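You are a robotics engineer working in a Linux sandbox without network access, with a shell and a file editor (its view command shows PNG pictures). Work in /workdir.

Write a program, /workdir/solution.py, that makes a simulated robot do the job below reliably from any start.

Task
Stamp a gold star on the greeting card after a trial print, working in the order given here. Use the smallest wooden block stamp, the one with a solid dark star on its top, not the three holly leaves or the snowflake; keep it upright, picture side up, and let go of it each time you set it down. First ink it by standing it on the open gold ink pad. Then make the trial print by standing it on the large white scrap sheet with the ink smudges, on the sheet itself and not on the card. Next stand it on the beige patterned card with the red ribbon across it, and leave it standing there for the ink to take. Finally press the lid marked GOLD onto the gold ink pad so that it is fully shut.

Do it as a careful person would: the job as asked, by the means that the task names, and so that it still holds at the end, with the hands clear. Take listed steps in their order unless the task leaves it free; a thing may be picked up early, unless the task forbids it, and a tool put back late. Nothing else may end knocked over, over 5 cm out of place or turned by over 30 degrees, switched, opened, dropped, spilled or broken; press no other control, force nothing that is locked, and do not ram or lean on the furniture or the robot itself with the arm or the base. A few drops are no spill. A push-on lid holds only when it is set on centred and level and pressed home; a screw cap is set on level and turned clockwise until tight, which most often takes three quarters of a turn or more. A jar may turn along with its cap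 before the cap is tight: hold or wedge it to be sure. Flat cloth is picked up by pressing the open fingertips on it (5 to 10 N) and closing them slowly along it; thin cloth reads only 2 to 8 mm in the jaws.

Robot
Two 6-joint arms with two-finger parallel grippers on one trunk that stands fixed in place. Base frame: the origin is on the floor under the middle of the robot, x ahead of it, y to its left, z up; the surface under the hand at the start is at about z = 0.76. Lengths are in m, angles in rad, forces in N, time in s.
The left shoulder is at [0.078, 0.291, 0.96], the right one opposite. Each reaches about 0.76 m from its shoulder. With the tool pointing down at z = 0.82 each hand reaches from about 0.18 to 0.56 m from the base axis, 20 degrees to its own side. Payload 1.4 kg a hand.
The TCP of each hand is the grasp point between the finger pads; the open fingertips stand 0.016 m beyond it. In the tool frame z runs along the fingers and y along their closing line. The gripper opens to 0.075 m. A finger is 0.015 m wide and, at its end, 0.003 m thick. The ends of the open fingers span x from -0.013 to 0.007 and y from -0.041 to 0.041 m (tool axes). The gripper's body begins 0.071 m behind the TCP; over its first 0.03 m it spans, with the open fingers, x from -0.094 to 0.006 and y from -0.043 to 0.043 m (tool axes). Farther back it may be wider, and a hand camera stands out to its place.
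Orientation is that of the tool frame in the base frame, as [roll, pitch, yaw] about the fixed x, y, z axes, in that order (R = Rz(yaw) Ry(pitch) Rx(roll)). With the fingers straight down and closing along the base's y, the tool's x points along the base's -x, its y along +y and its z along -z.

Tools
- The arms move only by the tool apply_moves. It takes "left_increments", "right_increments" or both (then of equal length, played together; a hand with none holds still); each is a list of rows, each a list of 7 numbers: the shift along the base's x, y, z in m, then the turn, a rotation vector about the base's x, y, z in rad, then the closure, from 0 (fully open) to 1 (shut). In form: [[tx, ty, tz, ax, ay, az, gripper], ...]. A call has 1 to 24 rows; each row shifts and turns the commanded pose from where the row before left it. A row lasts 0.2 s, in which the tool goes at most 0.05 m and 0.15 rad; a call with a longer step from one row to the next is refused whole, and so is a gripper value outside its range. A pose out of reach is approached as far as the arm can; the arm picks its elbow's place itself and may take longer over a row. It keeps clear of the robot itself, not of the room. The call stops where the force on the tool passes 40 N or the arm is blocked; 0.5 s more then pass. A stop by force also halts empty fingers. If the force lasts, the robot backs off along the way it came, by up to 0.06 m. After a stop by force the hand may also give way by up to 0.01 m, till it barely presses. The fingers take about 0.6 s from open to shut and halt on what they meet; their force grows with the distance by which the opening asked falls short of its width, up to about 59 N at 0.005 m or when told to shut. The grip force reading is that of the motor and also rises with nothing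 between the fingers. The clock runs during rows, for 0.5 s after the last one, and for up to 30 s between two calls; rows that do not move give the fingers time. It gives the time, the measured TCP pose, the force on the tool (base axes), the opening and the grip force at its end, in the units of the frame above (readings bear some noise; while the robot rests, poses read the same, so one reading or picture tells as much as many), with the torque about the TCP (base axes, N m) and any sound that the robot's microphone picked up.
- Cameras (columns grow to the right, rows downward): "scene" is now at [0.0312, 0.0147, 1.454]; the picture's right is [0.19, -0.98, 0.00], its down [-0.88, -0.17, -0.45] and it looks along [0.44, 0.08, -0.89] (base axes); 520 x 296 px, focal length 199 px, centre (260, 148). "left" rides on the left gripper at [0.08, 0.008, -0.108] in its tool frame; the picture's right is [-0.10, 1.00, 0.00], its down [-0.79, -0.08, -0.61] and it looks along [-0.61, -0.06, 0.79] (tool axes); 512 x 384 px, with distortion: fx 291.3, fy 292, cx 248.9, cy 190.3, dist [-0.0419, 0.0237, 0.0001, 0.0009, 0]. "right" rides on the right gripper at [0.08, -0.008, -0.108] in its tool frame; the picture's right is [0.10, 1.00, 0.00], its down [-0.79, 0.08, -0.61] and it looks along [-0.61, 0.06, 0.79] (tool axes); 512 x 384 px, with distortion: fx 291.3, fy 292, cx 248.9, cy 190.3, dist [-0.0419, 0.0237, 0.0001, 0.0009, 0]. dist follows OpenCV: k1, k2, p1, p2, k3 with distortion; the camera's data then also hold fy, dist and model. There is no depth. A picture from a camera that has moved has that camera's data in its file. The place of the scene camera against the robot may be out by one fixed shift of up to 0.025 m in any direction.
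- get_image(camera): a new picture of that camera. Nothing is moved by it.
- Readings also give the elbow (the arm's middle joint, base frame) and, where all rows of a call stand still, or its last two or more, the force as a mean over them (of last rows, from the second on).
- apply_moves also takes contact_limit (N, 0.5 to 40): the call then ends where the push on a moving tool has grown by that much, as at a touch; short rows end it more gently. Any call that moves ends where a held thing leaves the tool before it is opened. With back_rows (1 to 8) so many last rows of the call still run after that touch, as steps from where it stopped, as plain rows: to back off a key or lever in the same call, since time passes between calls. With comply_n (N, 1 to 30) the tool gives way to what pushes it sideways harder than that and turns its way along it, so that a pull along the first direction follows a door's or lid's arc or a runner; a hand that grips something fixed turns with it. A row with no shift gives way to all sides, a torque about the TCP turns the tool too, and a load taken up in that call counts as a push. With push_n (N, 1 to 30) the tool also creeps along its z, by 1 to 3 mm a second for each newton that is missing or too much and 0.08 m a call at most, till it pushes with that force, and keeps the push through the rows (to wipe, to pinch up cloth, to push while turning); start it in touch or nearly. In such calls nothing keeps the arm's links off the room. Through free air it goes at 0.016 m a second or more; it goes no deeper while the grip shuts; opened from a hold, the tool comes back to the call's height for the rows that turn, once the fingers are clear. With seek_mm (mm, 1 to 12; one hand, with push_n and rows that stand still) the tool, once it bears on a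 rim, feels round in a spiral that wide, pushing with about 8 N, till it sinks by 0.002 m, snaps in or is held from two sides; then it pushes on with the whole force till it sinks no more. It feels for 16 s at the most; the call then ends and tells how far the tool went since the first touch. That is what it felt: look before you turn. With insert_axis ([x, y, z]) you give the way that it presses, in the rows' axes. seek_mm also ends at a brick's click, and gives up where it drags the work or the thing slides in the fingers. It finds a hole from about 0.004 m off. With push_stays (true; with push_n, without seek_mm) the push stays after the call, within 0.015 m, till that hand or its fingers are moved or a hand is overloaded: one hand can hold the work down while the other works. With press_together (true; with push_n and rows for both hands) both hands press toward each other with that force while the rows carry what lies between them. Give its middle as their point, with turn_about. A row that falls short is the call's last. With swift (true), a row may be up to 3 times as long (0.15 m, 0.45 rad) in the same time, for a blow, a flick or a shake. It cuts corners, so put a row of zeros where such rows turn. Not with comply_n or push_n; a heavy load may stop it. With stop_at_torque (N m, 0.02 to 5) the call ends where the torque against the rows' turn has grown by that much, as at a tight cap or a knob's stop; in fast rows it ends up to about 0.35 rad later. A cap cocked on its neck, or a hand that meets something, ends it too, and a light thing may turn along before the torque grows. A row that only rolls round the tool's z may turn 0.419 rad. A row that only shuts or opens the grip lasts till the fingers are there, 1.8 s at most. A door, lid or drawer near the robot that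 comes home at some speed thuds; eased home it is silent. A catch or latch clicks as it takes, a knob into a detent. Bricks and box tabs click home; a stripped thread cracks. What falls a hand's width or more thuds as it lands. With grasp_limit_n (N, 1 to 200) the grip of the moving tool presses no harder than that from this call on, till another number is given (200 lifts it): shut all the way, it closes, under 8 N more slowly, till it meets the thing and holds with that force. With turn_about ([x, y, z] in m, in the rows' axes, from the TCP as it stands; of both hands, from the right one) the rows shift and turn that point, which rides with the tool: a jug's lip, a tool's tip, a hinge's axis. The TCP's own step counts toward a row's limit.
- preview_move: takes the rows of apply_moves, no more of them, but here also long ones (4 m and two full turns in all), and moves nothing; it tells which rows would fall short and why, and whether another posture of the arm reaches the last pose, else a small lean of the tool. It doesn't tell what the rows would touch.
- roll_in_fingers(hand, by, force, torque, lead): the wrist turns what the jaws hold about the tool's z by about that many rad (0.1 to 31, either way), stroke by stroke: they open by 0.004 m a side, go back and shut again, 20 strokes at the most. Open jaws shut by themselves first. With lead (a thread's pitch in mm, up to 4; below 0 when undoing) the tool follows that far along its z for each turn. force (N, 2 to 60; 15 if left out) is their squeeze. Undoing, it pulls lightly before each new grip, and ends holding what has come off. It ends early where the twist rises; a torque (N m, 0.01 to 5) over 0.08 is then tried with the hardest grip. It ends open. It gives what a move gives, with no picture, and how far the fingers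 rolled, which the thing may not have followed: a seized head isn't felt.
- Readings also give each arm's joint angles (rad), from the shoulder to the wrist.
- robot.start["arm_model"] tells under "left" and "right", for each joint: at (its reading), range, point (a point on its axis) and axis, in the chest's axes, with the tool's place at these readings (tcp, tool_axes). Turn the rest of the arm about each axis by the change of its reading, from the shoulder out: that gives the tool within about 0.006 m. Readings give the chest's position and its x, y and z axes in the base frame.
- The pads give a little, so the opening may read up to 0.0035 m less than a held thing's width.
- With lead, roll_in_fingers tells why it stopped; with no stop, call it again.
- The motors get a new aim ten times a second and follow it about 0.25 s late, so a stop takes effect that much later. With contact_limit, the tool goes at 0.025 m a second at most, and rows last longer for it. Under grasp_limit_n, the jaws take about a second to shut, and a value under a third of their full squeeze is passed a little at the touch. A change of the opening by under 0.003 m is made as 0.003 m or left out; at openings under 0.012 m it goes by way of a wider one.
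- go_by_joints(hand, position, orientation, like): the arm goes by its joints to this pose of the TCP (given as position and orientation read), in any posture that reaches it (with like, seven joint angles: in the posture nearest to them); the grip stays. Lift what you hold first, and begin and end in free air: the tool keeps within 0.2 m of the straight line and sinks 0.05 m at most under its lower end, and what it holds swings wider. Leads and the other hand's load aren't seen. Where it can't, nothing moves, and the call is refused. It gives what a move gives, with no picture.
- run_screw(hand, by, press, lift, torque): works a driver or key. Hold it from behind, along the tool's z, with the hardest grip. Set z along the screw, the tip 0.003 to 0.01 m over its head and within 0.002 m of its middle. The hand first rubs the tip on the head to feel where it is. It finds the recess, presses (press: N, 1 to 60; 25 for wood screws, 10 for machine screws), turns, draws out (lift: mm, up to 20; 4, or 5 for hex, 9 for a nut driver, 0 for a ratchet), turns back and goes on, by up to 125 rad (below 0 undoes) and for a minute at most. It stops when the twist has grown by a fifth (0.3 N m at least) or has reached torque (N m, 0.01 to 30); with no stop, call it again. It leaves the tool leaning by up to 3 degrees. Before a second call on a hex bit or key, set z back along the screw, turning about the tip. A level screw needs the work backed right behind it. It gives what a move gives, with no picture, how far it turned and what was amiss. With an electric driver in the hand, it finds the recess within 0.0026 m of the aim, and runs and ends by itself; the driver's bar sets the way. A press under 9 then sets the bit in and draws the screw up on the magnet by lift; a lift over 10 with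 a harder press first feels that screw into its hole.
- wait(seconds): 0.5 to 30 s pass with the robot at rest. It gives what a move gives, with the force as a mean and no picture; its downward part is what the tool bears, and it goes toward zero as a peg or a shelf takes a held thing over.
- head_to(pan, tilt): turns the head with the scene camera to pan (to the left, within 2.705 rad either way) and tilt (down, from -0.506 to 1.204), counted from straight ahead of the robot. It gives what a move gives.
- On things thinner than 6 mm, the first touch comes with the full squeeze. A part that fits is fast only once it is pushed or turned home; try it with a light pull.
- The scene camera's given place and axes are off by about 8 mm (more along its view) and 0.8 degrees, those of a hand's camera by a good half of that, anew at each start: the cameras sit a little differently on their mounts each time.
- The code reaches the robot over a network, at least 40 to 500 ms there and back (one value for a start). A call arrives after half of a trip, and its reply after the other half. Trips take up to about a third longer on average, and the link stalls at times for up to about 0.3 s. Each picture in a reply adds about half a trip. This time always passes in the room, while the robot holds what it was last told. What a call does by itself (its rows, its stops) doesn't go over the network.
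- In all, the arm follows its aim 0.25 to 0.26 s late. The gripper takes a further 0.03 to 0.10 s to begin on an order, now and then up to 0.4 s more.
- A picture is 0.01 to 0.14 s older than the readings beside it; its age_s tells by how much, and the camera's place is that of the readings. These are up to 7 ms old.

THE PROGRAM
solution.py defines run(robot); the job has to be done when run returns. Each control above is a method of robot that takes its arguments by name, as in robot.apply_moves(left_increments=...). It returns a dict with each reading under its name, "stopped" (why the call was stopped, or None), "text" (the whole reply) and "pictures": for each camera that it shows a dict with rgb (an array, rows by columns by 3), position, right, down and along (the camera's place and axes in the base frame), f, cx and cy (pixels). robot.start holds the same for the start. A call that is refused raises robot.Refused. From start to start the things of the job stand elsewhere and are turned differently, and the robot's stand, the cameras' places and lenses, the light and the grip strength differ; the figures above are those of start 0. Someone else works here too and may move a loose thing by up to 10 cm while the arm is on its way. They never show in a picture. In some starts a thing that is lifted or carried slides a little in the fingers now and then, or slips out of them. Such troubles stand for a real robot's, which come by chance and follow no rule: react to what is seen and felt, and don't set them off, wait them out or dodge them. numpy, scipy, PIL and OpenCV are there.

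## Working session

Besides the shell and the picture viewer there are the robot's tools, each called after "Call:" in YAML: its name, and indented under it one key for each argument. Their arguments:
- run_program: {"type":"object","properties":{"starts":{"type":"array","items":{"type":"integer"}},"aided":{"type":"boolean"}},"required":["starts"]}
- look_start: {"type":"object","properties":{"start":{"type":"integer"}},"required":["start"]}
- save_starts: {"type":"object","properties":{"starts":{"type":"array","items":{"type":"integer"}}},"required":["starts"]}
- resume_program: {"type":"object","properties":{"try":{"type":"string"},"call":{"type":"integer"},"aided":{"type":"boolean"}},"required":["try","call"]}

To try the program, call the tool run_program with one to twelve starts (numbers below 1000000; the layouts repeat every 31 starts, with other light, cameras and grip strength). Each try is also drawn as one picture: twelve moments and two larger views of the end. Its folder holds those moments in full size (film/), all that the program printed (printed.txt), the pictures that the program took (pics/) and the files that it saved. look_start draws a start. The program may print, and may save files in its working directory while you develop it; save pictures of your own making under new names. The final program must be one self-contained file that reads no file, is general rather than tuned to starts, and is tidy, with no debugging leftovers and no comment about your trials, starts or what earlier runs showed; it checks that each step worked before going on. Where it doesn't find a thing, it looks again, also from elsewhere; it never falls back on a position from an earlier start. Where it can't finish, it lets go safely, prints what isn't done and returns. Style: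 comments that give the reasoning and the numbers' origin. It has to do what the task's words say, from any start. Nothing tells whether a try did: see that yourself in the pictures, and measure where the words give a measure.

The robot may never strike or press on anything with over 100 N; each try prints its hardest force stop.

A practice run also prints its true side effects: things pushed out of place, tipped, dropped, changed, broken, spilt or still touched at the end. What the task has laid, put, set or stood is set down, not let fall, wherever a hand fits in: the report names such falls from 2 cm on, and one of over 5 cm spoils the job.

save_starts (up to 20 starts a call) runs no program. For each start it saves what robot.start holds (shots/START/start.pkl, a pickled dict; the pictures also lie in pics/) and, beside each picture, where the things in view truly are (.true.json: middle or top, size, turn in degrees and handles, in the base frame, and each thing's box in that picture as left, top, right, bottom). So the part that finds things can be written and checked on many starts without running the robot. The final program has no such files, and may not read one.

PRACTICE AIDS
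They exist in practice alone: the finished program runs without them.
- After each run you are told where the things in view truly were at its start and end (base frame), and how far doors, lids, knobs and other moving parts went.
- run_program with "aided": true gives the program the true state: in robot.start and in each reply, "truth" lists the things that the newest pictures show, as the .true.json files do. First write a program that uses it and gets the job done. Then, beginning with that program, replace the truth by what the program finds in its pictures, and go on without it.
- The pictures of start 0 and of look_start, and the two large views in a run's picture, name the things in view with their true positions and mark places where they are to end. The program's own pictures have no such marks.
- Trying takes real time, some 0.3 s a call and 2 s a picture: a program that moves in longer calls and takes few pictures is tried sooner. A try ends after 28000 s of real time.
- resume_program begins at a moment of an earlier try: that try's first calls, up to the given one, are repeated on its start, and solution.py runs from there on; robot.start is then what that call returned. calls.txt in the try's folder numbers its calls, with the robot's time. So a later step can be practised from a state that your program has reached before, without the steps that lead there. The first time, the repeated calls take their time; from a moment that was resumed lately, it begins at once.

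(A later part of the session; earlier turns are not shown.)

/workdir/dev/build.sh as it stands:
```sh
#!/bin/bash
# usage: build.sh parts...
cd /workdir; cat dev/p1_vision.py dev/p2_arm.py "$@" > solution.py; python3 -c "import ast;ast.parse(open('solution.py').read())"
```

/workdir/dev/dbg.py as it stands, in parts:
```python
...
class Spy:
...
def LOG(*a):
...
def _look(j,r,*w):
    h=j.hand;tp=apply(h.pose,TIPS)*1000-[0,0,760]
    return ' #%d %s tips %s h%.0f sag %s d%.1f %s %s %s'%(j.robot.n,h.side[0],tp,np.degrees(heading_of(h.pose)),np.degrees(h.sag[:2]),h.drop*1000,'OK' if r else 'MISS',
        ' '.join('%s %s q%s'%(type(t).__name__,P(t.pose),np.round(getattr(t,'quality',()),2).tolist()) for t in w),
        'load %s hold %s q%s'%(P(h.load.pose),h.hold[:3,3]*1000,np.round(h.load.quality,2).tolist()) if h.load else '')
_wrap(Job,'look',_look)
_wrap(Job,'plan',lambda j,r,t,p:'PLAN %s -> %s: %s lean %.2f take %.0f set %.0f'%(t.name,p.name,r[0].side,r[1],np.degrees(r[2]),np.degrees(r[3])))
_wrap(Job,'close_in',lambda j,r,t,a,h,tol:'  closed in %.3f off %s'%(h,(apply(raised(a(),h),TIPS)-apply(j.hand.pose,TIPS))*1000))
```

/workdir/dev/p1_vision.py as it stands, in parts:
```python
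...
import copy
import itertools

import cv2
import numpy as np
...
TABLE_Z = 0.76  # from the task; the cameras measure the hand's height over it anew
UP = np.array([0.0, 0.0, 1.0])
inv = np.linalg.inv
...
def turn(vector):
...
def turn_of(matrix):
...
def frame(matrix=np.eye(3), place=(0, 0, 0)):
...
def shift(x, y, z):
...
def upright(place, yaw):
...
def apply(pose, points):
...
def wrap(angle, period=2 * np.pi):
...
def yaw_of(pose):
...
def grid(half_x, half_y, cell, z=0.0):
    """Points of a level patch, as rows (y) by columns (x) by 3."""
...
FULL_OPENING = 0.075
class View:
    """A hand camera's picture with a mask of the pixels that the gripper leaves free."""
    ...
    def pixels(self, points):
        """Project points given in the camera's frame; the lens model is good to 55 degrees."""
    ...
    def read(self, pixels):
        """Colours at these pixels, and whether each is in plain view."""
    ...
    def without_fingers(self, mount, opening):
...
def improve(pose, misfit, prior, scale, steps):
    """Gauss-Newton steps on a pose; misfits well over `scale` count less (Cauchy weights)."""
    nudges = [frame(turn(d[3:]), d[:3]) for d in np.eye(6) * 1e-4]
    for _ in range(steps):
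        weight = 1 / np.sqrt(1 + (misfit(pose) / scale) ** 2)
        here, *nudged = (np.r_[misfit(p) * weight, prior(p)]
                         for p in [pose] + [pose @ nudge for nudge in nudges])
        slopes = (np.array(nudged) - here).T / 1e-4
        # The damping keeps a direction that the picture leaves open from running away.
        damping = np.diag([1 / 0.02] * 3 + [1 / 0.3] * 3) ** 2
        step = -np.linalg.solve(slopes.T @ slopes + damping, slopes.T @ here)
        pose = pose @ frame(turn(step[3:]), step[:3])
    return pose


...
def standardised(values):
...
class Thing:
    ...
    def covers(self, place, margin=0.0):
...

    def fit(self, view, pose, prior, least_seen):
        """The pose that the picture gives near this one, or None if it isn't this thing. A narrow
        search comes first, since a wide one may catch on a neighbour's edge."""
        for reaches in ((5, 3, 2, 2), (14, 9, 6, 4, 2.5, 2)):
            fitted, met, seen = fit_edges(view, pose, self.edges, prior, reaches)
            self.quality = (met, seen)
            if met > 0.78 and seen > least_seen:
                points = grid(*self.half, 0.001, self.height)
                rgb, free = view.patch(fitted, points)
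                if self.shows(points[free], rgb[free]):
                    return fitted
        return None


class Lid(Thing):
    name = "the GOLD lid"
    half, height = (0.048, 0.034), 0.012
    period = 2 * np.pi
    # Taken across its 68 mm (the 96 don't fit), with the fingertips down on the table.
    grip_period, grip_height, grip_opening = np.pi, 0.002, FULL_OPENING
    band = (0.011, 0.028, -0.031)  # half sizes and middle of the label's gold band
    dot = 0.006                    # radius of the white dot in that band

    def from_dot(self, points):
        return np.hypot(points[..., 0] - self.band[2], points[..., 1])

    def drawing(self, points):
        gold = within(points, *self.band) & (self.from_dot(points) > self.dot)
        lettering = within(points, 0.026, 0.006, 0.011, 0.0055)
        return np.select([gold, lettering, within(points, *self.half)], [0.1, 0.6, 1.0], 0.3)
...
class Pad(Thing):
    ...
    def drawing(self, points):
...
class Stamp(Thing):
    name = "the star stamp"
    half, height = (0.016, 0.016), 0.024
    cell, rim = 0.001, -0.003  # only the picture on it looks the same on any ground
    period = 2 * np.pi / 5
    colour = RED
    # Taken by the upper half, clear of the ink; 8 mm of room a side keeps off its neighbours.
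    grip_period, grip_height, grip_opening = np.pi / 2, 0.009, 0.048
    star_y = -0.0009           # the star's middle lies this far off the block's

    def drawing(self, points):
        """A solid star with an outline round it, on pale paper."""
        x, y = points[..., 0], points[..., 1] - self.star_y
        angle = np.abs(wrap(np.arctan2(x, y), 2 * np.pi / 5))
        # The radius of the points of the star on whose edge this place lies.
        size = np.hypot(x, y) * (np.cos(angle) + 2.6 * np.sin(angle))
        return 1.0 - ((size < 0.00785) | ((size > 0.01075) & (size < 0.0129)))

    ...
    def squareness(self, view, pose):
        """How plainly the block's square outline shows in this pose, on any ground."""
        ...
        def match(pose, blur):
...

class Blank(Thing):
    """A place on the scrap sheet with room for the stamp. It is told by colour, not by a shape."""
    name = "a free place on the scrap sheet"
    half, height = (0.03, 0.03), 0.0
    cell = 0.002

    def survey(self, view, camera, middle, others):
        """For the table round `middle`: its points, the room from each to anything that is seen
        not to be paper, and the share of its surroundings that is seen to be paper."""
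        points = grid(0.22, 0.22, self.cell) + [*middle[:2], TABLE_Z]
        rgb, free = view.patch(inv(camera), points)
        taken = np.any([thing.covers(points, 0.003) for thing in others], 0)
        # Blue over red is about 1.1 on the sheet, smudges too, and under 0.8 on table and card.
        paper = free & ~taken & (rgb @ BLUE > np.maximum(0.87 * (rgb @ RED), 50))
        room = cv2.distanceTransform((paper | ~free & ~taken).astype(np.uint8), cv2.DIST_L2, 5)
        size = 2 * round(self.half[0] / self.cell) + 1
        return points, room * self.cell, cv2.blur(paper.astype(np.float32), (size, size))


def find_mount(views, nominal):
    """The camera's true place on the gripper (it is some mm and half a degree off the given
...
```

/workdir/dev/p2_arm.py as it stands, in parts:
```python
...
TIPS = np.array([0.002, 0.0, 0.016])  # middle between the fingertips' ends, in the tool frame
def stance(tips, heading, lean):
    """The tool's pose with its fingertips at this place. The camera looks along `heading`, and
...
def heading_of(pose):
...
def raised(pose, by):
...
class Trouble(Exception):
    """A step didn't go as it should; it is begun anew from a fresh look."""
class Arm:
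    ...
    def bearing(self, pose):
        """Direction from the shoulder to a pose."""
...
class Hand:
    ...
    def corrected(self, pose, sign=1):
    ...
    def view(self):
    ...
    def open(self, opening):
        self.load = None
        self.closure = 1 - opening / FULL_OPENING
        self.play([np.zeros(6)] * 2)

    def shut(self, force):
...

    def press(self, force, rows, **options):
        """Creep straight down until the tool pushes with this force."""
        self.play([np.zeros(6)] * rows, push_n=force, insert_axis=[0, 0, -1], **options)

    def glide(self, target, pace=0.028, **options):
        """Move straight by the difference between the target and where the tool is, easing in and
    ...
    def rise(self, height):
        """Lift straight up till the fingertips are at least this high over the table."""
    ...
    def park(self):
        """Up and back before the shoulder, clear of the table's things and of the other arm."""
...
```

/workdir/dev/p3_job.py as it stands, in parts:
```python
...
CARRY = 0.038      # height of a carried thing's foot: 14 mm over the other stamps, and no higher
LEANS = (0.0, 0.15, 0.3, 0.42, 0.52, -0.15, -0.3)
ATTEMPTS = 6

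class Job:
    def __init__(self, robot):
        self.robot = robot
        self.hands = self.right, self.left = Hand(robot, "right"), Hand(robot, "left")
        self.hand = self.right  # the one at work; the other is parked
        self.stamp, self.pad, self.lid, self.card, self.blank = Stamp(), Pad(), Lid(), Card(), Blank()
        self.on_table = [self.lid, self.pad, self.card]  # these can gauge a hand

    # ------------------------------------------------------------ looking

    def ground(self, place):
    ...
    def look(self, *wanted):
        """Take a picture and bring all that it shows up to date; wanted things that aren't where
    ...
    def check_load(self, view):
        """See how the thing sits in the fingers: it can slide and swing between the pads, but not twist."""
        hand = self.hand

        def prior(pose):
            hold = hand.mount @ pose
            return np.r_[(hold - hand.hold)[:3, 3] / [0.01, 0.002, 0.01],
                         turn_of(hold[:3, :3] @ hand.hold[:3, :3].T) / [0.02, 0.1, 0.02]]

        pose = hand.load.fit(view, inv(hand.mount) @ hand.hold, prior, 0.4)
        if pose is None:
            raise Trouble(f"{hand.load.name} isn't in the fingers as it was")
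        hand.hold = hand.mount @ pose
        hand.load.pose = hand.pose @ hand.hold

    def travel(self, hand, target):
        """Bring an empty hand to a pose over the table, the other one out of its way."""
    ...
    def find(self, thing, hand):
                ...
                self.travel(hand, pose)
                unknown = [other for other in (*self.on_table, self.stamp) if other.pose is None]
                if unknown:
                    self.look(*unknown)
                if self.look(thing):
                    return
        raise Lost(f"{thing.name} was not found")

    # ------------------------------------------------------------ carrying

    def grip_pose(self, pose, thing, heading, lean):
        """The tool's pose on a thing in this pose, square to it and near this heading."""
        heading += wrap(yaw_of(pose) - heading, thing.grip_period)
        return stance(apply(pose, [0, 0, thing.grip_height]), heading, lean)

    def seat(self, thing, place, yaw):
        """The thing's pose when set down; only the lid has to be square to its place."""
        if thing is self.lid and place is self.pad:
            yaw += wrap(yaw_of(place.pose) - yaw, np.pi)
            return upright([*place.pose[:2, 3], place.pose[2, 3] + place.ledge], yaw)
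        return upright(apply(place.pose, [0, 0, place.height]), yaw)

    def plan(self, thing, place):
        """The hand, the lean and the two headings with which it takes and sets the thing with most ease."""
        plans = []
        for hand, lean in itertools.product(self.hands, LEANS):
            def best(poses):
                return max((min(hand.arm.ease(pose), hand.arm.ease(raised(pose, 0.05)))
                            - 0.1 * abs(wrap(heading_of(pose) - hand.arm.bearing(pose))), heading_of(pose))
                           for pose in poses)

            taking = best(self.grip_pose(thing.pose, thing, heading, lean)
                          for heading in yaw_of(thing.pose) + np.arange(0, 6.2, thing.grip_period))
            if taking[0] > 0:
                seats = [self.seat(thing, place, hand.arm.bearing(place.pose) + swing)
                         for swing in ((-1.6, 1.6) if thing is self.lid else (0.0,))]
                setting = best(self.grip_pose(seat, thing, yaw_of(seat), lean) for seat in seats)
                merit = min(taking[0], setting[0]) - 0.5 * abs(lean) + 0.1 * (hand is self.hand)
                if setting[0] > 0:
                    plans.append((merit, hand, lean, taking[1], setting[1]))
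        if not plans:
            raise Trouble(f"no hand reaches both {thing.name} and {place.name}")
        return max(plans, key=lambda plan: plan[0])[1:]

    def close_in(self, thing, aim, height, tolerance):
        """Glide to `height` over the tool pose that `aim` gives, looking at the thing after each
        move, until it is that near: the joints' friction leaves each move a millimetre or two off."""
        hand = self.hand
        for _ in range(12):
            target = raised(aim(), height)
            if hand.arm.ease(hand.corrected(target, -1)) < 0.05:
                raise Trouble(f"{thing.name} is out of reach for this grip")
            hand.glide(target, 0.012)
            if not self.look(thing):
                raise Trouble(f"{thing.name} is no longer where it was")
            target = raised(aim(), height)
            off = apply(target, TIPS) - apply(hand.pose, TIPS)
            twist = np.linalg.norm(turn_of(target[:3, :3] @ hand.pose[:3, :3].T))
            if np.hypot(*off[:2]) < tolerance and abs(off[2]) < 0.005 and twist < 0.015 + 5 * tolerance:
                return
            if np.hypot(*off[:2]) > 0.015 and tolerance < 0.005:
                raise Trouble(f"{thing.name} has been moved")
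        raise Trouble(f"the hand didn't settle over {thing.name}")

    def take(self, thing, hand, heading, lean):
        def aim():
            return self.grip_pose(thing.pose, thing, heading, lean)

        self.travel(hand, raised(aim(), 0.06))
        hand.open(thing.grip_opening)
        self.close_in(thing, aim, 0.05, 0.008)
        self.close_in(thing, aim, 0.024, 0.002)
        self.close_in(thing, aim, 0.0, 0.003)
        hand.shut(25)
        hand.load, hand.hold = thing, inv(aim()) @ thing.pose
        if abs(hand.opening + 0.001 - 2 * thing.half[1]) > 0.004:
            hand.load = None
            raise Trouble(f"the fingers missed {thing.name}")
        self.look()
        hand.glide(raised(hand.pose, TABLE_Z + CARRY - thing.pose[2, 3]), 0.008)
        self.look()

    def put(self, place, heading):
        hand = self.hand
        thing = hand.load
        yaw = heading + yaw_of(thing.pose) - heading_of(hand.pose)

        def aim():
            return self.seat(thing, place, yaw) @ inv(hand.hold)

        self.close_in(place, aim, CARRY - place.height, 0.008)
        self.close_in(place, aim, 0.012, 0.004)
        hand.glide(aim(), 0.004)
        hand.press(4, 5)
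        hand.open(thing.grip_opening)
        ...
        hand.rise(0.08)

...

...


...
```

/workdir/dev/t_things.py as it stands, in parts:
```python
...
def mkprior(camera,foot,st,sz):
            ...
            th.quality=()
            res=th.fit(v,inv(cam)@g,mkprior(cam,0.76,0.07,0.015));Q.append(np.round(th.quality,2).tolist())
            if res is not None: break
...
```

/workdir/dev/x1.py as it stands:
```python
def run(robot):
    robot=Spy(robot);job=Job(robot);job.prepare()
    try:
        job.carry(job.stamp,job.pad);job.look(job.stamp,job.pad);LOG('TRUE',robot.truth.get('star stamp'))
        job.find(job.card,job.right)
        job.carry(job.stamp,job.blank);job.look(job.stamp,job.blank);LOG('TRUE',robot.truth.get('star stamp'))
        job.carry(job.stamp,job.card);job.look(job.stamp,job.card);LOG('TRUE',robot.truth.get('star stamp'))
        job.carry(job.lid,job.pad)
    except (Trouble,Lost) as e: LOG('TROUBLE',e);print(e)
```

```bash
cd /workdir && cat runs/008_start0/log.txt; ls runs/008_start0/pics | grep png | tr '\n' ' '; python3 dev/mont.py view/a.png 3 1 $(ls runs/008_start0/pics/*.png | tail -6)
```

```text
 #7 r tips [ 336.6 -121.9  195.4] h32 sag [-0.6  2.2] d-2.8 MISS Lid [366.7 -65.8 0.0 y90.2 t0.0] q[1.0, 1.0, 0.73, 0.67] Pad [459.8 -57.9 -2.2 y97.7 t1.2] q[0.85, 1.0, 0.57, 0.65, 0.95] Card None q[0.09, 0.67] Stamp None q[0.0] 
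 #8 r tips [ 336.7 -121.9  195.5] h32 sag [-0.6  2.2] d-3.0 OK Pad [459.9 -58.7 -2.5 y97.8 t1.2] q[0.85, 1.0, 0.56, 0.66, 0.95] 
 #10 r tips [ 341.1 -119.6  189.4] h33 sag [-0.7  2.4] d-2.5 MISS Card None q[0.51, 0.35] Stamp [544.6 -169.4 0.2 y-85.7 t0.0] q[0.99] 
 #11 r tips [ 341.1 -119.6  189.4] h33 sag [-0.7  2.5] d-2.5 OK Stamp [544.3 -169.6 0.4 y-86.1 t0.0] q[0.99] 
PLAN the star stamp -> the gold ink pad: right lean 0.30 take 4 set 31
 #15 r tips [ 548.8 -168.    63.9] h4 sag [-0.7  2.5] d-2.5 OK Stamp [546.5 -171.6 3.3 y-86.0 t0.0] q[0.96] 
  closed in 0.050 off [-2.3 -3.6 -1.7]
 #17 r tips [ 543.1 -174.1   33. ] h4 sag [-0.7  2.5] d-2.5 OK Stamp [547.0 -170.7 3.5 y-85.8 t0.4] q[0.96] 
 #19 r tips [ 546.4 -172.5   33.2] h4 sag [-0.7  2.5] d-2.5 OK Stamp [546.2 -169.8 3.7 y-86.0 t0.1] q[0.96] 
 #21 r tips [ 546.9 -169.9   35.6] h4 sag [-0.7  2.5] d-2.5 OK Stamp [546.4 -167.9 3.6 y-85.5 t0.3] q[0.96] 
 #23 r tips [ 546.7 -169.    34.9] h4 sag [-0.7  2.5] d-2.5 OK Stamp [545.9 -167.8 4.2 y-85.9 t0.3] q[0.97] 
  closed in 0.024 off [-0.8  1.1  2.3]
 #25 r tips [ 548.6 -168.    22.7] h4 sag [-0.7  2.5] d-2.5 OK Stamp [545.9 -167.3 4.4 y-85.0 t0.6] q[0.95] 
 #27 r tips [ 545.  -167.2   10.9] h5 sag [-0.7  2.5] d-2.5 OK Stamp [546.0 -168.1 4.8 y-85.7 t0.5] q[0.94] 
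  closed in 0.000 off [ 1.  -0.8  2.9]
   #28 t=44.0 {'grasp_limit_n': 25} [ 541.8 -166.9  782.6] [-4.9, -1.9, 0.9] 0.0315 []
 #29 r tips [ 544.5 -166.7    9.2] h5 sag [-0.7  2.5] d-2.5 OK  load [547.7 -166.5 3.0 y-86.0 t1.5] hold [ 0.6 -0.  22.8] q[0.9]
 #31 r tips [ 538.5 -168.    28.3] h5 sag [-0.7  2.5] d-2.5 OK  load [536.5 -168.7 24.8 y-86.6 t4.0] hold [ 4.9 -0.4 18.8] q[0.91]
   look RAISES the star stamp isn't in the fingers as it was
TROUBLE the star stamp isn't in the fingers as it was
000_left.png 000_right.png 000_scene.png 003_right.png 006_left.png 008_right.png 009_right.png 012_right.png 013_right.png 018_right.png 020_right.png 023_right.png 025_right.png 027_right.png 029_right.png 032_right.png 034_right.png 037_right.png 039_right.png 
```

View /workdir/view/a.png

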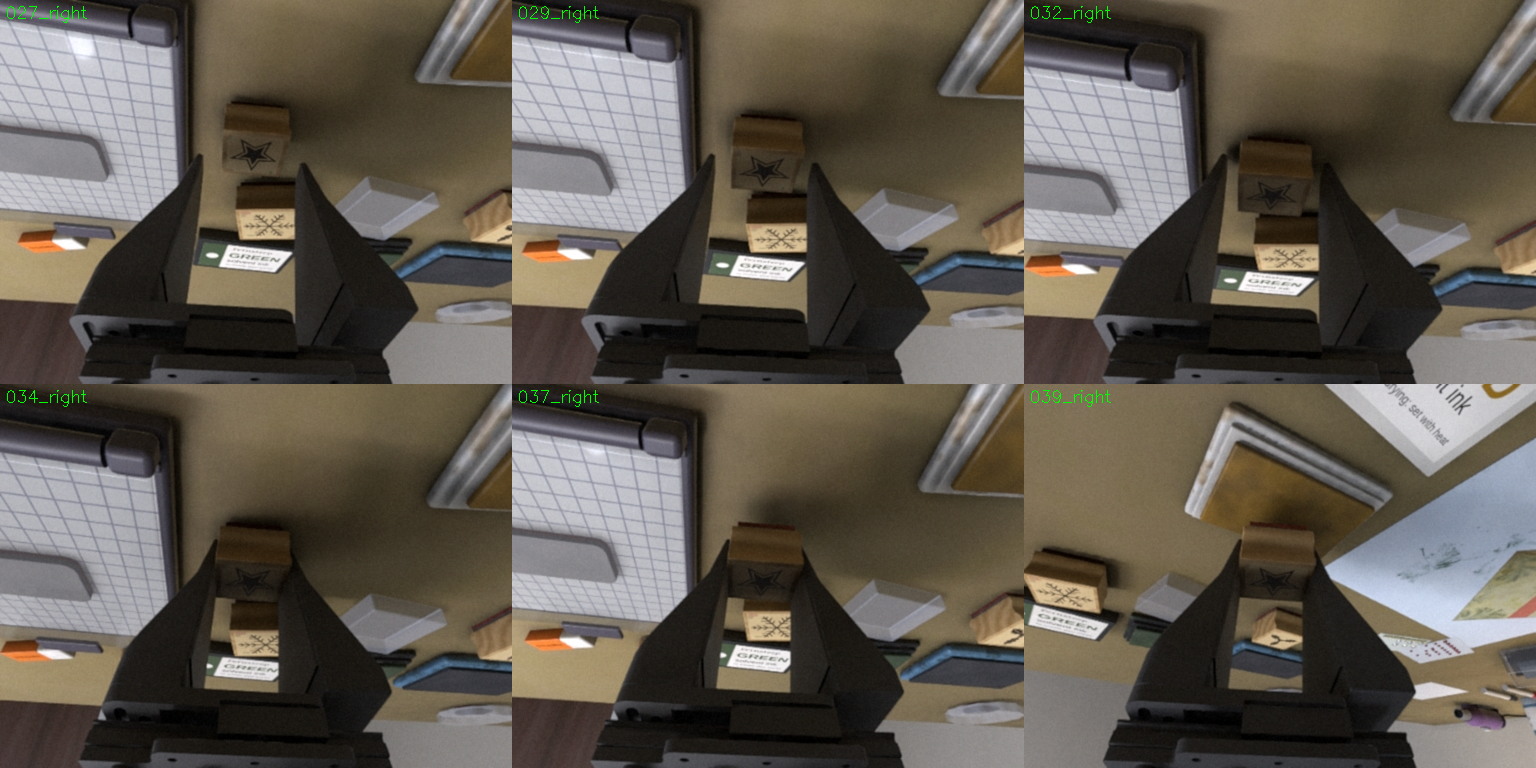

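```bash
cd /workdir && python3 - <<'E'
s=open('dev/p1_vision.py').read()
s=s.replace('''    nudges = [frame(turn(d[3:]), d[:3]) for d in np.eye(6) * 1e-4]
''','''    sizes = np.array([1e-4] * 3 + [3e-3] * 3)
    nudges = [frame(turn(d[3:]), d[:3]) for d in np.diag(sizes)]
''').replace("(np.array(nudged) - here).T / 1e-4","(np.array(nudged) - here).T / sizes")
a=s.index('''    def fit(self, view, pose, prior, least_seen):
        """The star is''');b=s.index('class Blank(Thing)')
s=s[:a]+'''    def match(self, view, pose, prior, blur):
        """Fit the drawn star to the picture, both blurred by `blur`; gives the pose and how alike they are."""
        points = grid(*self.half, 0.0002, self.height)
        ends = np.float32([[0, 0], [0, 1], [1, 1], [1, 0]]) * (len(points) - 1)
        corners = points[ends[:, 1].astype(int), ends[:, 0].astype(int)]
        outline = view.pixels(apply(pose, corners))
        low = np.clip(outline.min(0), 0, None).astype(int)
        window = np.s_[low[1]:int(outline[:, 1].max()), low[0]:int(outline[:, 0].max())]
        size = view.free[window].shape[::-1]
        if min(size) < 10 or outline.max(0).min() < 0:
            return pose, 0.0
        pixel = np.linalg.norm(pose[:3, 3]) / view.focal[0]

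        def pictured(art, p):
            warp = cv2.getPerspectiveTransform(ends, np.float32(view.pixels(apply(p, corners)) - low))
            return cv2.warpPerspective(np.float32(art), warp, size, borderMode=cv2.BORDER_REPLICATE)

        disc = pictured(np.hypot(points[..., 0], points[..., 1] - self.star_y) < 0.012, pose) > 0.5
        mask = np.float32(disc) * view.free[window]
        if mask.sum() < 0.7 * cv2.contourArea(np.float32(outline)) * np.pi * (0.012 / 0.032) ** 2:
            return pose, 0.0

        def detail(image, sigma):
            # Taking out the wide blur takes out shadows.
            wide, coverage = (cv2.GaussianBlur(i, (0, 0), 0.005 / pixel)[mask > 0] for i in (image * mask, mask))
            return standardised(cv2.GaussianBlur(image, (0, 0), sigma)[mask > 0] - wide / coverage)

        art = cv2.GaussianBlur(self.drawing(points), (0, 0), 0.45 * pixel / 0.0002)
        seen = detail(view.rgb[window] @ self.colour, blur / pixel)

        def misfit(p):
            return detail(pictured(art, p), np.hypot(blur / pixel, 0.75)) - seen  # a lens blurs 0.75 px more

        pose = improve(pose, lambda p: misfit(p) * 0.6, prior, 1.0, 4)
        return pose, 1 - np.mean(misfit(pose) ** 2) / 2

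    def fit(self, view, pose, prior, least_seen):
        """The star is too fine for edges, so its picture is matched as a whole, coarse to fine."""
        for blur in (0.002, 0.001, 0.0003):
            pose, score = self.match(view, pose, prior, blur)
        self.quality = (score,)
        if score < 0.75:
            return None
        # The star fits five ways; the block's outline tells which is meant.
        star = shift(0, self.star_y, 0)
        ways = [pose @ star @ upright((0, 0, 0), k * self.period) @ inv(star) for k in range(5)]
        self.ways = self.ways2 = [float(self.squareness(view, way)) for way in ways]
        pose, score = self.match(view, max(ways, key=lambda way: self.squareness(view, way)), prior, 0.0003)
        self.quality = (score,)
        return pose if score > 0.85 else None


'''+s[b:]
open('dev/p1_vision.py','w').write(s)
s=open('dev/t_things.py').read()
s=s.replace("mkprior(cam,0.76,0.07,0.015))","mkprior(cam,0.76,0.07,0.015),0.55)")
open('dev/t_things.py','w').write(s)
E
cat > dev/util.py <<'E'
import sys,json,glob,pickle,time; sys.path.insert(0,'dev')
from p1_vision import *
np.set_printoptions(precision=2,suppress=True,linewidth=170)
def pic(run,n):
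    f=glob.glob(f'runs/{run}*/pics/{n:03d}_[rl]*.png')[0] if isinstance(n,int) else glob.glob(f'runs/{run}*/pics/{n}.png')[0]
    j=json.load(open(f[:-4]+'.json'));j['rgb']=cv2.imread(f)[...,::-1];return j
NOM={'right':frame(Rotation.from_matrix(np.array([[.1,1,0],[-.79,.08,-.61],[-.61,.06,.79]]).T).as_matrix(),(.0797,-.0078,-.1082))}
E
cat runs/008_start0/pics/039_right.json | head -c 700; echo; timeout 500 python3 dev/t_things.py stamp 1,2,4,15,19,8 | cut -c1-150
```

```text
{"position": [0.3715, -0.1254, 0.8883], "right": [-0.5875, 0.8092, -0.005], "down": [0.4127, 0.305, 0.8582], "along": [0.6961, 0.5022, -0.5132], "f": 291.3, "cx": 248.9, "cy": 190.3, "fy": 292.0, "dist": [-0.0419, 0.0237, 0.0001, 0.0009, 0], "model": "radial", "age_s": 0.038}
stamp 19 4 ERR vis 1.00 d 0.22 [-1.6 -2.4  4.5 -5.4  0.3 -1.3] [0.9700000286102295] [0.64, 0.46, 0.36, 0.37, 0.44] [0.64, 0.46, 0.36, 0.37, 0.44]
stamp 19 5 ERR vis 1.00 d 0.19 [-1.1 -2.2  3.3 -5.5  1.  -1.4] [0.9599999785423279] [0.62, 0.48, 0.38, 0.37, 0.45] [0.62, 0.48, 0.38, 0.37, 0.45]
stamp 8 7 ERR vis 0.00 d 0.20 [-237.4 -100.   -21.9    2.7   -4.3   -1.6] [0.8700000047683716] [0.05, 0.06, 0.06, 0.07, 0.05] [0.05, 0.06, 0.06, 0.07,
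stamp 8 8 ERR vis 0.00 d 0.17 [-234.5  -99.4  -19.9    3.3   -3.4   -1.5] [0.8600000143051147] [0.07, 0.08, 0.08, 0.08, 0.07] [0.07, 0.08, 0.08, 0.08,
stamp near 13 median [-0.45 -0.5  -0.56  0.34 -0.71 -0.48] mad [1.48 1.38 3.46 2.71 1.67 1.16] q  [[0.86, 0.89, 0.99]]
stamp far 10 median [ 0.5   0.26  0.95 -0.7  -0.6  -0.1 ] mad [1.71 2.6  2.47 2.94 1.16 0.41] q  [[0.97, 0.98, 1.0]]
s/pic 1.2099757266767097
margins [[0.17 0.   0.   1.  ]
 [0.18 0.05 0.05 1.  ]
 [0.2  0.14 0.14 1.  ]
 [0.23 0.17 0.17 1.  ]]
```

```bash
cd /workdir && python3 - <<'E'
s=open('dev/p1_vision.py').read()
s=s.replace('''        def misfit(p):
            return detail(pictured(art, p), np.hypot(blur / pixel, 0.75)) - seen  # a lens blurs 0.75 px more

        pose = improve(pose, lambda p: misfit(p) * 0.6, prior, 1.0, 4)
        return pose, 1 - np.mean(misfit(pose) ** 2) / 2
''','''        def misfit(p, lens):
            return detail(pictured(art, p), np.hypot(blur / pixel, lens)) - seen

        # The cameras differ in sharpness, and a wrong blur would pass for a wrong distance.
        lens = min(np.arange(0.4, 1.3, 0.1), key=lambda lens: np.mean(misfit(pose, lens) ** 2))
        pose = improve(pose, lambda p: misfit(p, lens) * 0.6, prior, 1.0, 4)
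        return pose, 1 - np.mean(misfit(pose, lens) ** 2) / 2
''')
s=s.replace('''        return pose if score > 0.85 else None''','''        self.quality += (self.squareness(view, pose),)
        return pose if score > 0.85 and self.squareness(view, pose) > 0.2 else None''')
open('dev/p1_vision.py','w').write(s)
E
cat > dev/t_hold.py <<'E'
import sys; sys.path.insert(0,'dev')
from util import *
exec(open('dev/p2_arm.py').read())
m=find_mount([View(pic('008',0+3))],NOM['right'])
hold0=inv(stance([0,0,0.009],0,0.3))@upright([0,0,0],-np.pi/2)
print(hold0[:3,3]*1000)
for n in (34,37,39):
    v=View(pic('008',n)).without_fingers(m,0.0315);th=Stamp()
    for sg in ((0.01,0.1),(0.003,0.04)):
        def prior(pose):
            hold=m@pose
            return np.r_[(hold-hold0)[:3,3]/[sg[0],0.002,sg[0]],turn_of(hold[:3,:3]@hold0[:3,:3].T)/[0.02,sg[1],0.02]]
        t=time.time();p=th.fit(v,inv(m)@hold0,prior,0.4)
        print(n,th.quality,np.round(th.ways,2),None if p is None else ((m@p)[:3,3]*1000,np.degrees(turn_of((m@p)[:3,:3]@hold0[:3,:3].T))),time.time()-t)
E
python3 dev/t_hold.py;  timeout 500 python3 dev/t_things.py stamp 1,2,4,15,19,8 | cut -c1-150
```

```text
[ 4.66  0.   24.6 ]
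34 (np.float32(0.933967), np.float32(0.5980057)) [0.59 0.45 0.37 0.37 0.41] (array([ 7.62, -0.22, 14.88]), array([-0.08,  0.72, -0.07])) 0.14540958404541016
34 (np.float32(0.941208), np.float32(0.6174865)) [0.63 0.45 0.37 0.37 0.4 ] (array([ 3.52,  0.22, 19.41]), array([-0.31, -0.58, -0.11])) 0.13981366157531738
37 (np.float32(0.94800156), np.float32(0.5394968)) [0.53 0.4  0.28 0.32 0.38] (array([ 4.88, -0.08, 18.06]), array([0.05, 0.21, 0.23])) 0.14689326286315918
37 (np.float32(0.9515712), np.float32(0.53439564)) [0.53 0.38 0.29 0.31 0.38] (array([ 3.57,  0.11, 19.62]), array([-0.11,  0.06,  0.17])) 0.1413874626159668
39 (np.float32(0.77465117), np.float32(0.5264347)) [0.52 0.4  0.33 0.3  0.39] None 0.1820526123046875
39 (np.float32(0.8764493), np.float32(0.41104743)) [0.38 0.36 0.31 0.32 0.38] (array([ 4.  ,  0.08, 19.79]), array([-0.02,  1.7 , -0.13])) 0.1770007610321045
stamp near 11 median [ 0.27  0.   -0.19 -0.16 -0.56 -0.29] mad [0.99 0.9  1.07 1.51 0.97 0.61] q  [[0.94, 0.98, 0.99], [0.53, 0.57, 0.65]]
stamp far 10 median [ 0.15 -0.27  2.71 -0.67 -0.78 -0.37] mad [1.47 2.19 2.4  2.63 0.91 0.35] q  [[0.99, 0.99, 1.0], [0.6, 0.64, 0.68]]
s/pic 0.9796858303474657
margins [[0.18 0.12 0.12 1.  ]
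 [0.18 0.12 0.12 1.  ]
 [0.21 0.15 0.15 1.  ]
 [0.24 0.17 0.17 1.  ]]
```

```bash
cd /workdir && python3 - <<'E'
s=open('dev/p1_vision.py').read()
s=s.replace('''        def detail(image, sigma):
            # Taking out the wide blur takes out shadows.
            wide, coverage = (cv2.GaussianBlur(i, (0, 0), 0.005 / pixel)[mask > 0] for i in (image * mask, mask))
            return standardised(cv2.GaussianBlur(image, (0, 0), sigma)[mask > 0] - wide / coverage)
''','''        def blurred(image, sigma):
            total, weight = (cv2.GaussianBlur(i, (0, 0), sigma)[mask > 0] for i in (image * mask, mask))
            return total / weight

        def detail(image, sigma):
            return standardised(blurred(image, sigma) - blurred(image, 0.005 / pixel))  # less the shadows
''')
s=s.replace('''        pose, score = self.match(view, max(ways, key=lambda way: self.squareness(view, way)), prior, 0.0003)
''','''        pose = max(ways, key=lambda way: self.squareness(view, way) - 0.01 * np.linalg.norm(prior(way)))
        pose, score = self.match(view, pose, prior, 0.0003)
''')
open('dev/p1_vision.py','w').write(s)

s=open('dev/p3_job.py').read()
s=s.replace('''[0.01, 0.002, 0.01],''','''[0.004, 0.002, 0.004],''').replace("/ [0.02, 0.1, 0.02]]","/ [0.02, 0.06, 0.02]]")
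s=s.replace('''        if pose is None:
            raise Trouble(f"{hand.load.name} isn't in the fingers as it was")
        hand.hold = hand.mount @ pose
''','''        if abs(hand.opening + 0.001 - 2 * hand.load.half[1]) > 0.004:
            raise Trouble(f"{hand.load.name} isn't in the fingers")
        if pose is not None:
            hand.hold = hand.mount @ pose
''')
s=s.replace('''        hand.load, hand.hold = thing, inv(aim()) @ thing.pose
        if abs(hand.opening + 0.001 - 2 * thing.half[1]) > 0.004:
            hand.load = None
            raise Trouble(f"the fingers missed {thing.name}")
        self.look()
        hand.glide(raised(hand.pose, TABLE_Z + CARRY - thing.pose[2, 3]), 0.008)
        self.look()
''','''        # The pads centre the thing and turn it square; along them it stays where it stood.
        hand.load, hand.hold = thing, inv(aim()) @ thing.pose
        hand.hold[[0, 2], 3] = (inv(hand.pose) @ thing.pose)[[0, 2], 3]
        self.look()
        hand.rise(CARRY + apply(hand.pose, TIPS)[2] - thing.pose[2, 3])
        self.look()
''')
open('dev/p3_job.py','w').write(s)
s=open('dev/dbg.py').read()
s=s.replace("np.round(getattr(t,'quality',()),2).tolist()","np.round(np.array(getattr(t,'quality',()),float),2).tolist()").replace("np.round(h.load.quality,2)","np.round(np.array(h.load.quality,float),2)")
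open('dev/dbg.py','w').write(s)
E
python3 dev/t_hold.py; dev/build.sh dev/p3_job.py dev/dbg.py dev/x1.py
```

```text
[ 4.66  0.   24.6 ]
34 (np.float32(0.9356827), np.float32(0.6098543)) [0.59 0.47 0.38 0.4  0.41] (array([ 6.77, -0.14, 15.87]), array([-0.1 ,  0.58, -0.07])) 0.16529417037963867
34 (np.float32(0.9465056), np.float32(0.6234356)) [0.55 0.41 0.35 0.36 0.4 ] (array([ 3.98,  0.09, 19.13]), array([-0.03,  0.08,  0.02])) 0.15192461013793945
37 (np.float32(0.9486871), np.float32(0.5353464)) [0.53 0.38 0.29 0.32 0.38] (array([ 4.83, -0.09, 18.18]), array([0.08, 0.39, 0.18])) 0.16246771812438965
37 (np.float32(0.95220387), np.float32(0.5301376)) [0.53 0.38 0.29 0.31 0.38] (array([ 3.82,  0.11, 19.46]), array([-0.13,  0.42,  0.15])) 0.1492607593536377
39 (np.float32(0.82282835), np.float32(0.50600964)) [0.41 0.38 0.31 0.32 0.36] None 0.1625056266784668
39 (np.float32(0.8780364), np.float32(0.38729677)) [0.37 0.35 0.31 0.31 0.38] (array([ 4.05,  0.01, 19.83]), array([ 0.17,  1.96, -0.08])) 0.1477055549621582
```

Call:
run_program:
  starts: [0]
  aided: true

```text
start 0: the program ran to its end; ended at 32 s after 15 calls; force stops 0; side effects: none; picture: runs/009_start0/film.png
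truly, at the start (base frame, m): star stamp middle [0.544, -0.174, 0.772], turned -86.0 degrees; gold ink pad middle [0.462, -0.063, 0.768], turned 97.0 degrees; scrap card sheet middle [0.404, 0.146, 0.76], turned 88.0 degrees; acetate card front middle [0.405, 0.181, 0.761], turned 43.0 degrees; brown ink pad lid middle [0.35, -0.415, 0.773], turned 178.0 degrees; brown ink pad middle [0.35, -0.415, 0.768], turned 178.0 degrees; embossing machine crank middle [0.525, -0.456, 0.906], turned to 0.0 degrees (shut 0.0, open 360.0); embossing machine roller middle [0.525, -0.595, 0.824], turned to 0.0 degrees (shut 0.0, open 360.0); embossing machine middle [0.525, -0.595, 0.849], turned 90.0 degrees; red ink pad lid middle [0.335, -0.32, 0.773], turned 92.0 degrees; red ink pad middle [0.335, -0.32, 0.768], turned 92.0 degrees; navy eraser block middle [0.357, 0.37, 0.77], turned 76.0 degrees; white foam tape roll middle [0.386, 0.381, 0.782], turned 77.0 degrees; gold ink pad lid middle [0.37, -0.07, 0.766], turned 90.0 degrees; gold border sticker middle [0.547, 0.184, 0.761], turned 108.0 degrees; grey sanding block middle [0.469, 0.37, 0.78], turned 78.0 degrees
truly, at the end (base frame, m): star stamp middle [0.465, -0.139, 0.772], turned -79.0 degrees; gold ink pad middle [0.462, -0.063, 0.768], turned 97.0 degrees; scrap card sheet middle [0.404, 0.146, 0.76], turned 88.0 degrees; acetate card front middle [0.405, 0.181, 0.761], turned 43.0 degrees; snowflake stamp middle [0.615, -0.15, 0.772], turned 102.0 degrees; stamping platform lid middle [0.57, -0.29, 0.78], turned to -0.2 degrees (shut 0.0, open 115.0); greeting cling stamp middle [0.575, -0.29, 0.775], turned 90.0 degrees; stamping platform middle [0.57, -0.29, 0.772], turned 90.0 degrees; square stamp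 block middle [0.61, -0.065, 0.766], turned 81.0 degrees; green ink pad lid middle [0.71, -0.155, 0.766], turned 86.0 degrees; felt ink blender middle [0.718, -0.25, 0.793], turned 90.0 degrees; green ink pad middle [0.695, -0.045, 0.768], turned 96.0 degrees; gold ink pad lid middle [0.37, -0.07, 0.766], turned 90.0 degrees; holly stamp middle [0.59, 0.03, 0.772], turned 90.0 degrees; navy eraser block middle [0.357, 0.37, 0.77], turned 76.0 degrees; white foam tape roll middle [0.386, 0.381, 0.782], turned 77.0 degrees
truly, parts that move: embossing machine crank turns from 0 (shut) to 360 (open) degrees: 0 at the start, 0 to 0 on the way, 0 at the end; embossing machine roller turns from 0 (shut) to 360 (open) degrees: 0 at the start, 0 to 0 on the way, 0 at the end; stamping platform lid turns from 0 (shut) to 115 (open) degrees: -0.2 at the start, -0.2 to -0.2 on the way, -0.2 at the end
the star stamp is no longer where it was
```

```bash
cd /workdir && cut -c1-210 $(ls -d runs/* | tail -1)/log.txt | tail -n +8
```

```text
(no output)
```

```bash
cd /workdir && python3 - <<'E'
s=open('dev/p3_job.py').read()
a=s.index('    # ------------------------------------------------------------ carrying')
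s=s[:a]+'''    # ------------------------------------------------------------ carrying

    def seat(self, thing, place, yaw):
        """The thing's pose when set down; only the lid has to be square to its place."""
        if thing is self.lid and place is self.pad:
            yaw += wrap(yaw_of(place.pose) - yaw, np.pi)
            return upright(apply(place.pose, [0, 0, place.ledge]), yaw)
        return upright(apply(place.pose, [0, 0, place.height]), yaw)

    def crowding(self, thing, pose):
        """How far the open fingertips in this pose are from having 6 mm of room, from 0 to 1."""
        tips = np.array([[x, y * (thing.grip_opening / 2 + 0.002), 0.016] for x in (-0.01, 0.006) for y in (-1, 1)])
        others = [other for other in (self.lid, self.pad, self.stamp)
                  if other is not thing and not other.covers(thing.pose[:3, 3])]
        return np.mean([any(other.covers(apply(pose, tips), margin).any() for other in others)
                        for margin in (0.0, 0.002, 0.004, 0.006)])

    def plan(self, thing, place):
        """The grip with which a hand takes the thing and sets it on its place with most ease."""
        def merit(grip, pose):
            arm, tool = grip.hand.arm, grip.on(thing, pose)
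            ease = min(arm.ease(tool), arm.ease(raised(tool, 0.045)))
            return ease - 0.1 * abs(wrap(grip.heading - arm.bearing(tool))) if ease > 0.1 else -np.inf

        plans = []
        for hand, lean, forward in itertools.product(self.hands, LEANS, thing.grip_places):
            takings = [Grip(hand, heading, lean, forward)
                       for heading in yaw_of(thing.pose) + np.arange(0, 6.2, thing.grip_period)]
            taking_merit, taking = max(((merit(grip, thing.pose) - 2 * self.crowding(thing, grip.on(thing, thing.pose))
                                         - sum(map(grip.resembles, self.failed)), grip) for grip in takings),
                                       key=lambda pair: pair[0])
            if taking_merit == -np.inf:
                continue
            for swing in (-1.5, 0.0, 1.5):
                seat = self.seat(thing, place, hand.arm.bearing(place.pose) + swing)
                setting = taking._replace(heading=yaw_of(seat))
                cost = 0.5 * abs(lean) + 10 * abs(forward) + 0.1 * (hand is not self.hand)
                plans.append((taking_merit + merit(setting, seat) - cost, taking, setting.heading))
        best = max(plans, key=lambda plan: plan[0], default=[-np.inf])
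        if best[0] == -np.inf:
            raise Trouble(f"no hand reaches both {thing.name} and {place.name}")
        return best[1:]

    def close_in(self, thing, aim, height, tolerance):
        """Glide to `height` over the tool pose that `aim` gives, looking at the thing after each
        move, until it is that near: the joints' friction leaves each move a millimetre or two off."""
        hand, held_up = self.hand, 0
        for _ in range(14):
            target = raised(aim(), height)
            if hand.arm.ease(hand.corrected(target, -1)) < 0.05:
                raise Trouble(f"{thing.name} is out of reach for this grip")
            hand.glide(target, 0.012)
            if not self.look(thing):
                raise OutOfSight(f"{thing.name} is no longer where it was")
            target = raised(aim(), height)
            off = apply(target, TIPS) - apply(hand.pose, TIPS)
            twist = np.linalg.norm(turn_of(target[:3, :3] @ hand.pose[:3, :3].T))
            if np.hypot(*off[:2]) < tolerance and abs(off[2]) < 0.002 + height / 6 and twist < 0.015 + 5 * tolerance:
                return
            if np.hypot(*off[:2]) > 0.015 and tolerance < 0.005:
                raise OutOfSight(f"{thing.name} has been moved")
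            held_up = held_up + 1 if off[2] < -0.006 else 0
            if held_up == 3:
                raise Trouble(f"something is in the way at {thing.name}")
        raise Trouble(f"the hand didn't settle at {thing.name}")

    def take(self, thing, grip):
        hand = grip.hand

        def aim():
            return grip.on(thing, thing.pose)

        self.travel(hand, raised(aim(), 0.06))
        hand.open(thing.grip_opening)
        self.close_in(thing, aim, 0.05, 0.008)
        self.close_in(thing, aim, 0.022, 0.002)
        self.failed.append(grip)  # till it has proved good
        self.close_in(thing, aim, 0.0, 0.003)
        hand.shut(25)
        # The pads centre the thing and turn it square; along them it stays where it stood.
        hand.load, hand.hold, self.origin = thing, inv(aim()) @ thing.pose, thing.pose
        hand.hold[[0, 2], 3] = (inv(hand.pose) @ thing.pose)[[0, 2], 3]
        self.look()
        self.failed.clear()
        self.lift()

    def lift(self):
        hand = self.hand
        hand.rise(CARRY + apply(hand.pose, TIPS)[2] - (hand.pose @ hand.hold)[2, 3])

    def set_down(self, pose):
        hand = self.hand
        hand.glide(pose @ inv(hand.hold), 0.004)
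        hand.press(4, 5)
        hand.load.pose = hand.pose @ hand.hold
        hand.open(hand.load.grip_opening)
        hand.rise(0.08)

    def bring(self, place, heading):
        """Carry the load to just over its place, and give the pose in which it is to stand there."""
        hand = self.hand
        thing = hand.load
        yaw = heading + yaw_of(hand.pose @ hand.hold) - heading_of(hand.pose)

        def aim():
            return self.seat(thing, place, yaw) @ inv(hand.hold)

        for _ in range(3):
            try:
                self.close_in(place, aim, TABLE_Z + CARRY - self.seat(thing, place, yaw)[2, 3], 0.008)
                self.close_in(place, aim, 0.014, 0.004)
                return self.seat(thing, place, yaw)
            except OutOfSight:
                self.lift()
                self.look_round(place)
        raise Trouble(f"{place.name} keeps out of sight")

    def look_round(self, place):
        """Seek a place that has been moved by up to 10 cm, keeping the load low."""
        hand, middle = self.hand, self.hand.pose
        for ahead, aside in ((0, 0), (-0.06, 0), (-0.11, 0), (-0.04, 0.07), (-0.04, -0.07), (0.06, 0)):
            pose = shift(*turn(UP * heading_of(middle)) @ [ahead, aside, 0]) @ middle
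            if hand.arm.ease(pose) > 0.1:
                hand.glide(pose, 0.012)
                if self.look(place):
                    return
        raise Trouble(f"{place.name} is no longer where it was")

    def fetch(self, thing, place):
        """Look closely at both with the hand that will do it, then take the thing and bring it there."""
        hand = self.hand
        for _ in range(3):
            self.find(place, hand)
            self.find(thing, hand)
            grip, heading = self.plan(thing, place)
            hand = grip.hand
            if hand is self.hand:
                break
        self.take(thing, grip)
        return self.bring(place, heading)

    def recover(self):
        """Get the hand empty and up: what it still holds goes back to where it was taken from."""
        hand = self.hand
        if hand.load and hand.holds():
            self.lift()
            hand.glide(raised(self.origin, TABLE_Z + CARRY - self.origin[2, 3]) @ inv(hand.hold), 0.012)
            self.set_down(self.origin)
        elif hand.closure == 1.0:
            hand.open(max(hand.opening + 0.008, 0.02))
        hand.rise(0.08)

    # ------------------------------------------------------------ the steps

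    def stand_stamp(self, place):
        self.set_down(self.fetch(self.stamp, place))
        self.robot.wait(seconds=2)

    def attempt(self, step, *arguments):
        for _ in range(ATTEMPTS):
            try:
                return step(*arguments)
            except Trouble as trouble:
                print(f"Beginning again: {trouble}.")
                self.recover()
        raise Lost("it went wrong too often")

    def prepare(self):
        for hand in self.hands:
            first = View(self.robot.start["pictures"][hand.side])
            hand.park()
            mount = find_mount([hand.view(), first][::-1], hand.mount)
            hand.mount = hand.mount if mount is None else mount


class Lost(Exception):
    pass


class OutOfSight(Trouble):
    pass
'''
s=s.replace('''class Job:
''','''class Grip(NamedTuple):
    hand: Hand
    heading: float
    lean: float
    forward: float  # of the thing's middle from the fingertips

    def on(self, thing, pose):
        """The tool's pose on the thing in this pose: square to it, nearest to the heading."""
        heading = self.heading + wrap(yaw_of(pose) - self.heading, thing.grip_period)
        tips = apply(pose, [0, 0, thing.grip_height]) - self.forward * turn(UP * heading)[:, 0]
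        return stance(tips, heading, self.lean)

    def resembles(self, other):
        return abs(wrap(self.heading - other.heading, np.pi)) < 0.5 and self.forward == other.forward


class Job:
''')
s=s.replace('''  # these can gauge a hand
''','''  # these can gauge a hand
        self.failed = []    # grips that didn't get hold of the thing
        self.origin = None  # where the load was taken from
''')
s=s.replace("abs(hand.opening + 0.001 - 2 * hand.load.half[1]) > 0.004","not hand.holds()")
open('dev/p3_job.py','w').write(s)
s=open('dev/p2_arm.py').read()
s=s.replace('''    def press(self''','''    def holds(self):
        """Whether the fingers stand at the load's width; the pads give by up to 3.5 mm."""
        return abs(self.opening + 0.001 - 2 * self.load.half[1]) < 0.004

    def press(self''')
s=s.replace("self.closure = 1 - opening / FULL_OPENING","self.closure = max(0.0, 1 - opening / FULL_OPENING)")
open('dev/p2_arm.py','w').write(s)
s=open('dev/p1_vision.py').read()
s=s.replace("import itertools\n","import itertools\nfrom typing import NamedTuple\n")
s=s.replace("np.pi, 0.002, FULL_OPENING\n","np.pi, 0.002, FULL_OPENING\n    grip_places = (0.0, 0.02, -0.02)\n").replace("np.pi / 2, 0.009, 0.048\n","np.pi / 2, 0.009, 0.048\n    grip_places = (0.0,)\n")
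open('dev/p1_vision.py','w').write(s)
s=open('dev/dbg.py').read()
s=s.replace("r[0].side,r[1],np.degrees(r[2]),np.degrees(r[3])","r[0].hand.side,r[0].lean,np.degrees(r[0].heading),np.degrees(r[1]),r[0].forward").replace("set %.0f'","set %.0f fwd %.3f'")
s+='''_print=print
def print(*a,**k):
    if 'file' not in k: LOG('PRINT',*a)
    _print(*a,**k)
'''
open('dev/dbg.py','w').write(s)
E
cat > dev/x1.py <<'E'
def run(robot):
    robot=Spy(robot);job=Job(robot);job.prepare()
    try:
        job.attempt(job.stand_stamp,job.pad);job.look(job.stamp,job.pad);LOG('TRUE',robot.truth.get('star stamp'))
        job.find(job.card,job.right)
        job.attempt(job.stand_stamp,job.blank);job.look(job.stamp,job.blank);LOG('TRUE',robot.truth.get('star stamp'))
        job.attempt(job.stand_stamp,job.card);job.look(job.stamp,job.card);LOG('TRUE',robot.truth.get('star stamp'))
        job.fetch(job.lid,job.pad)
    except (Trouble,Lost) as e: print(e)
E
dev/build.sh dev/p3_job.py dev/dbg.py dev/x1.py
```

```text
(no output)
```

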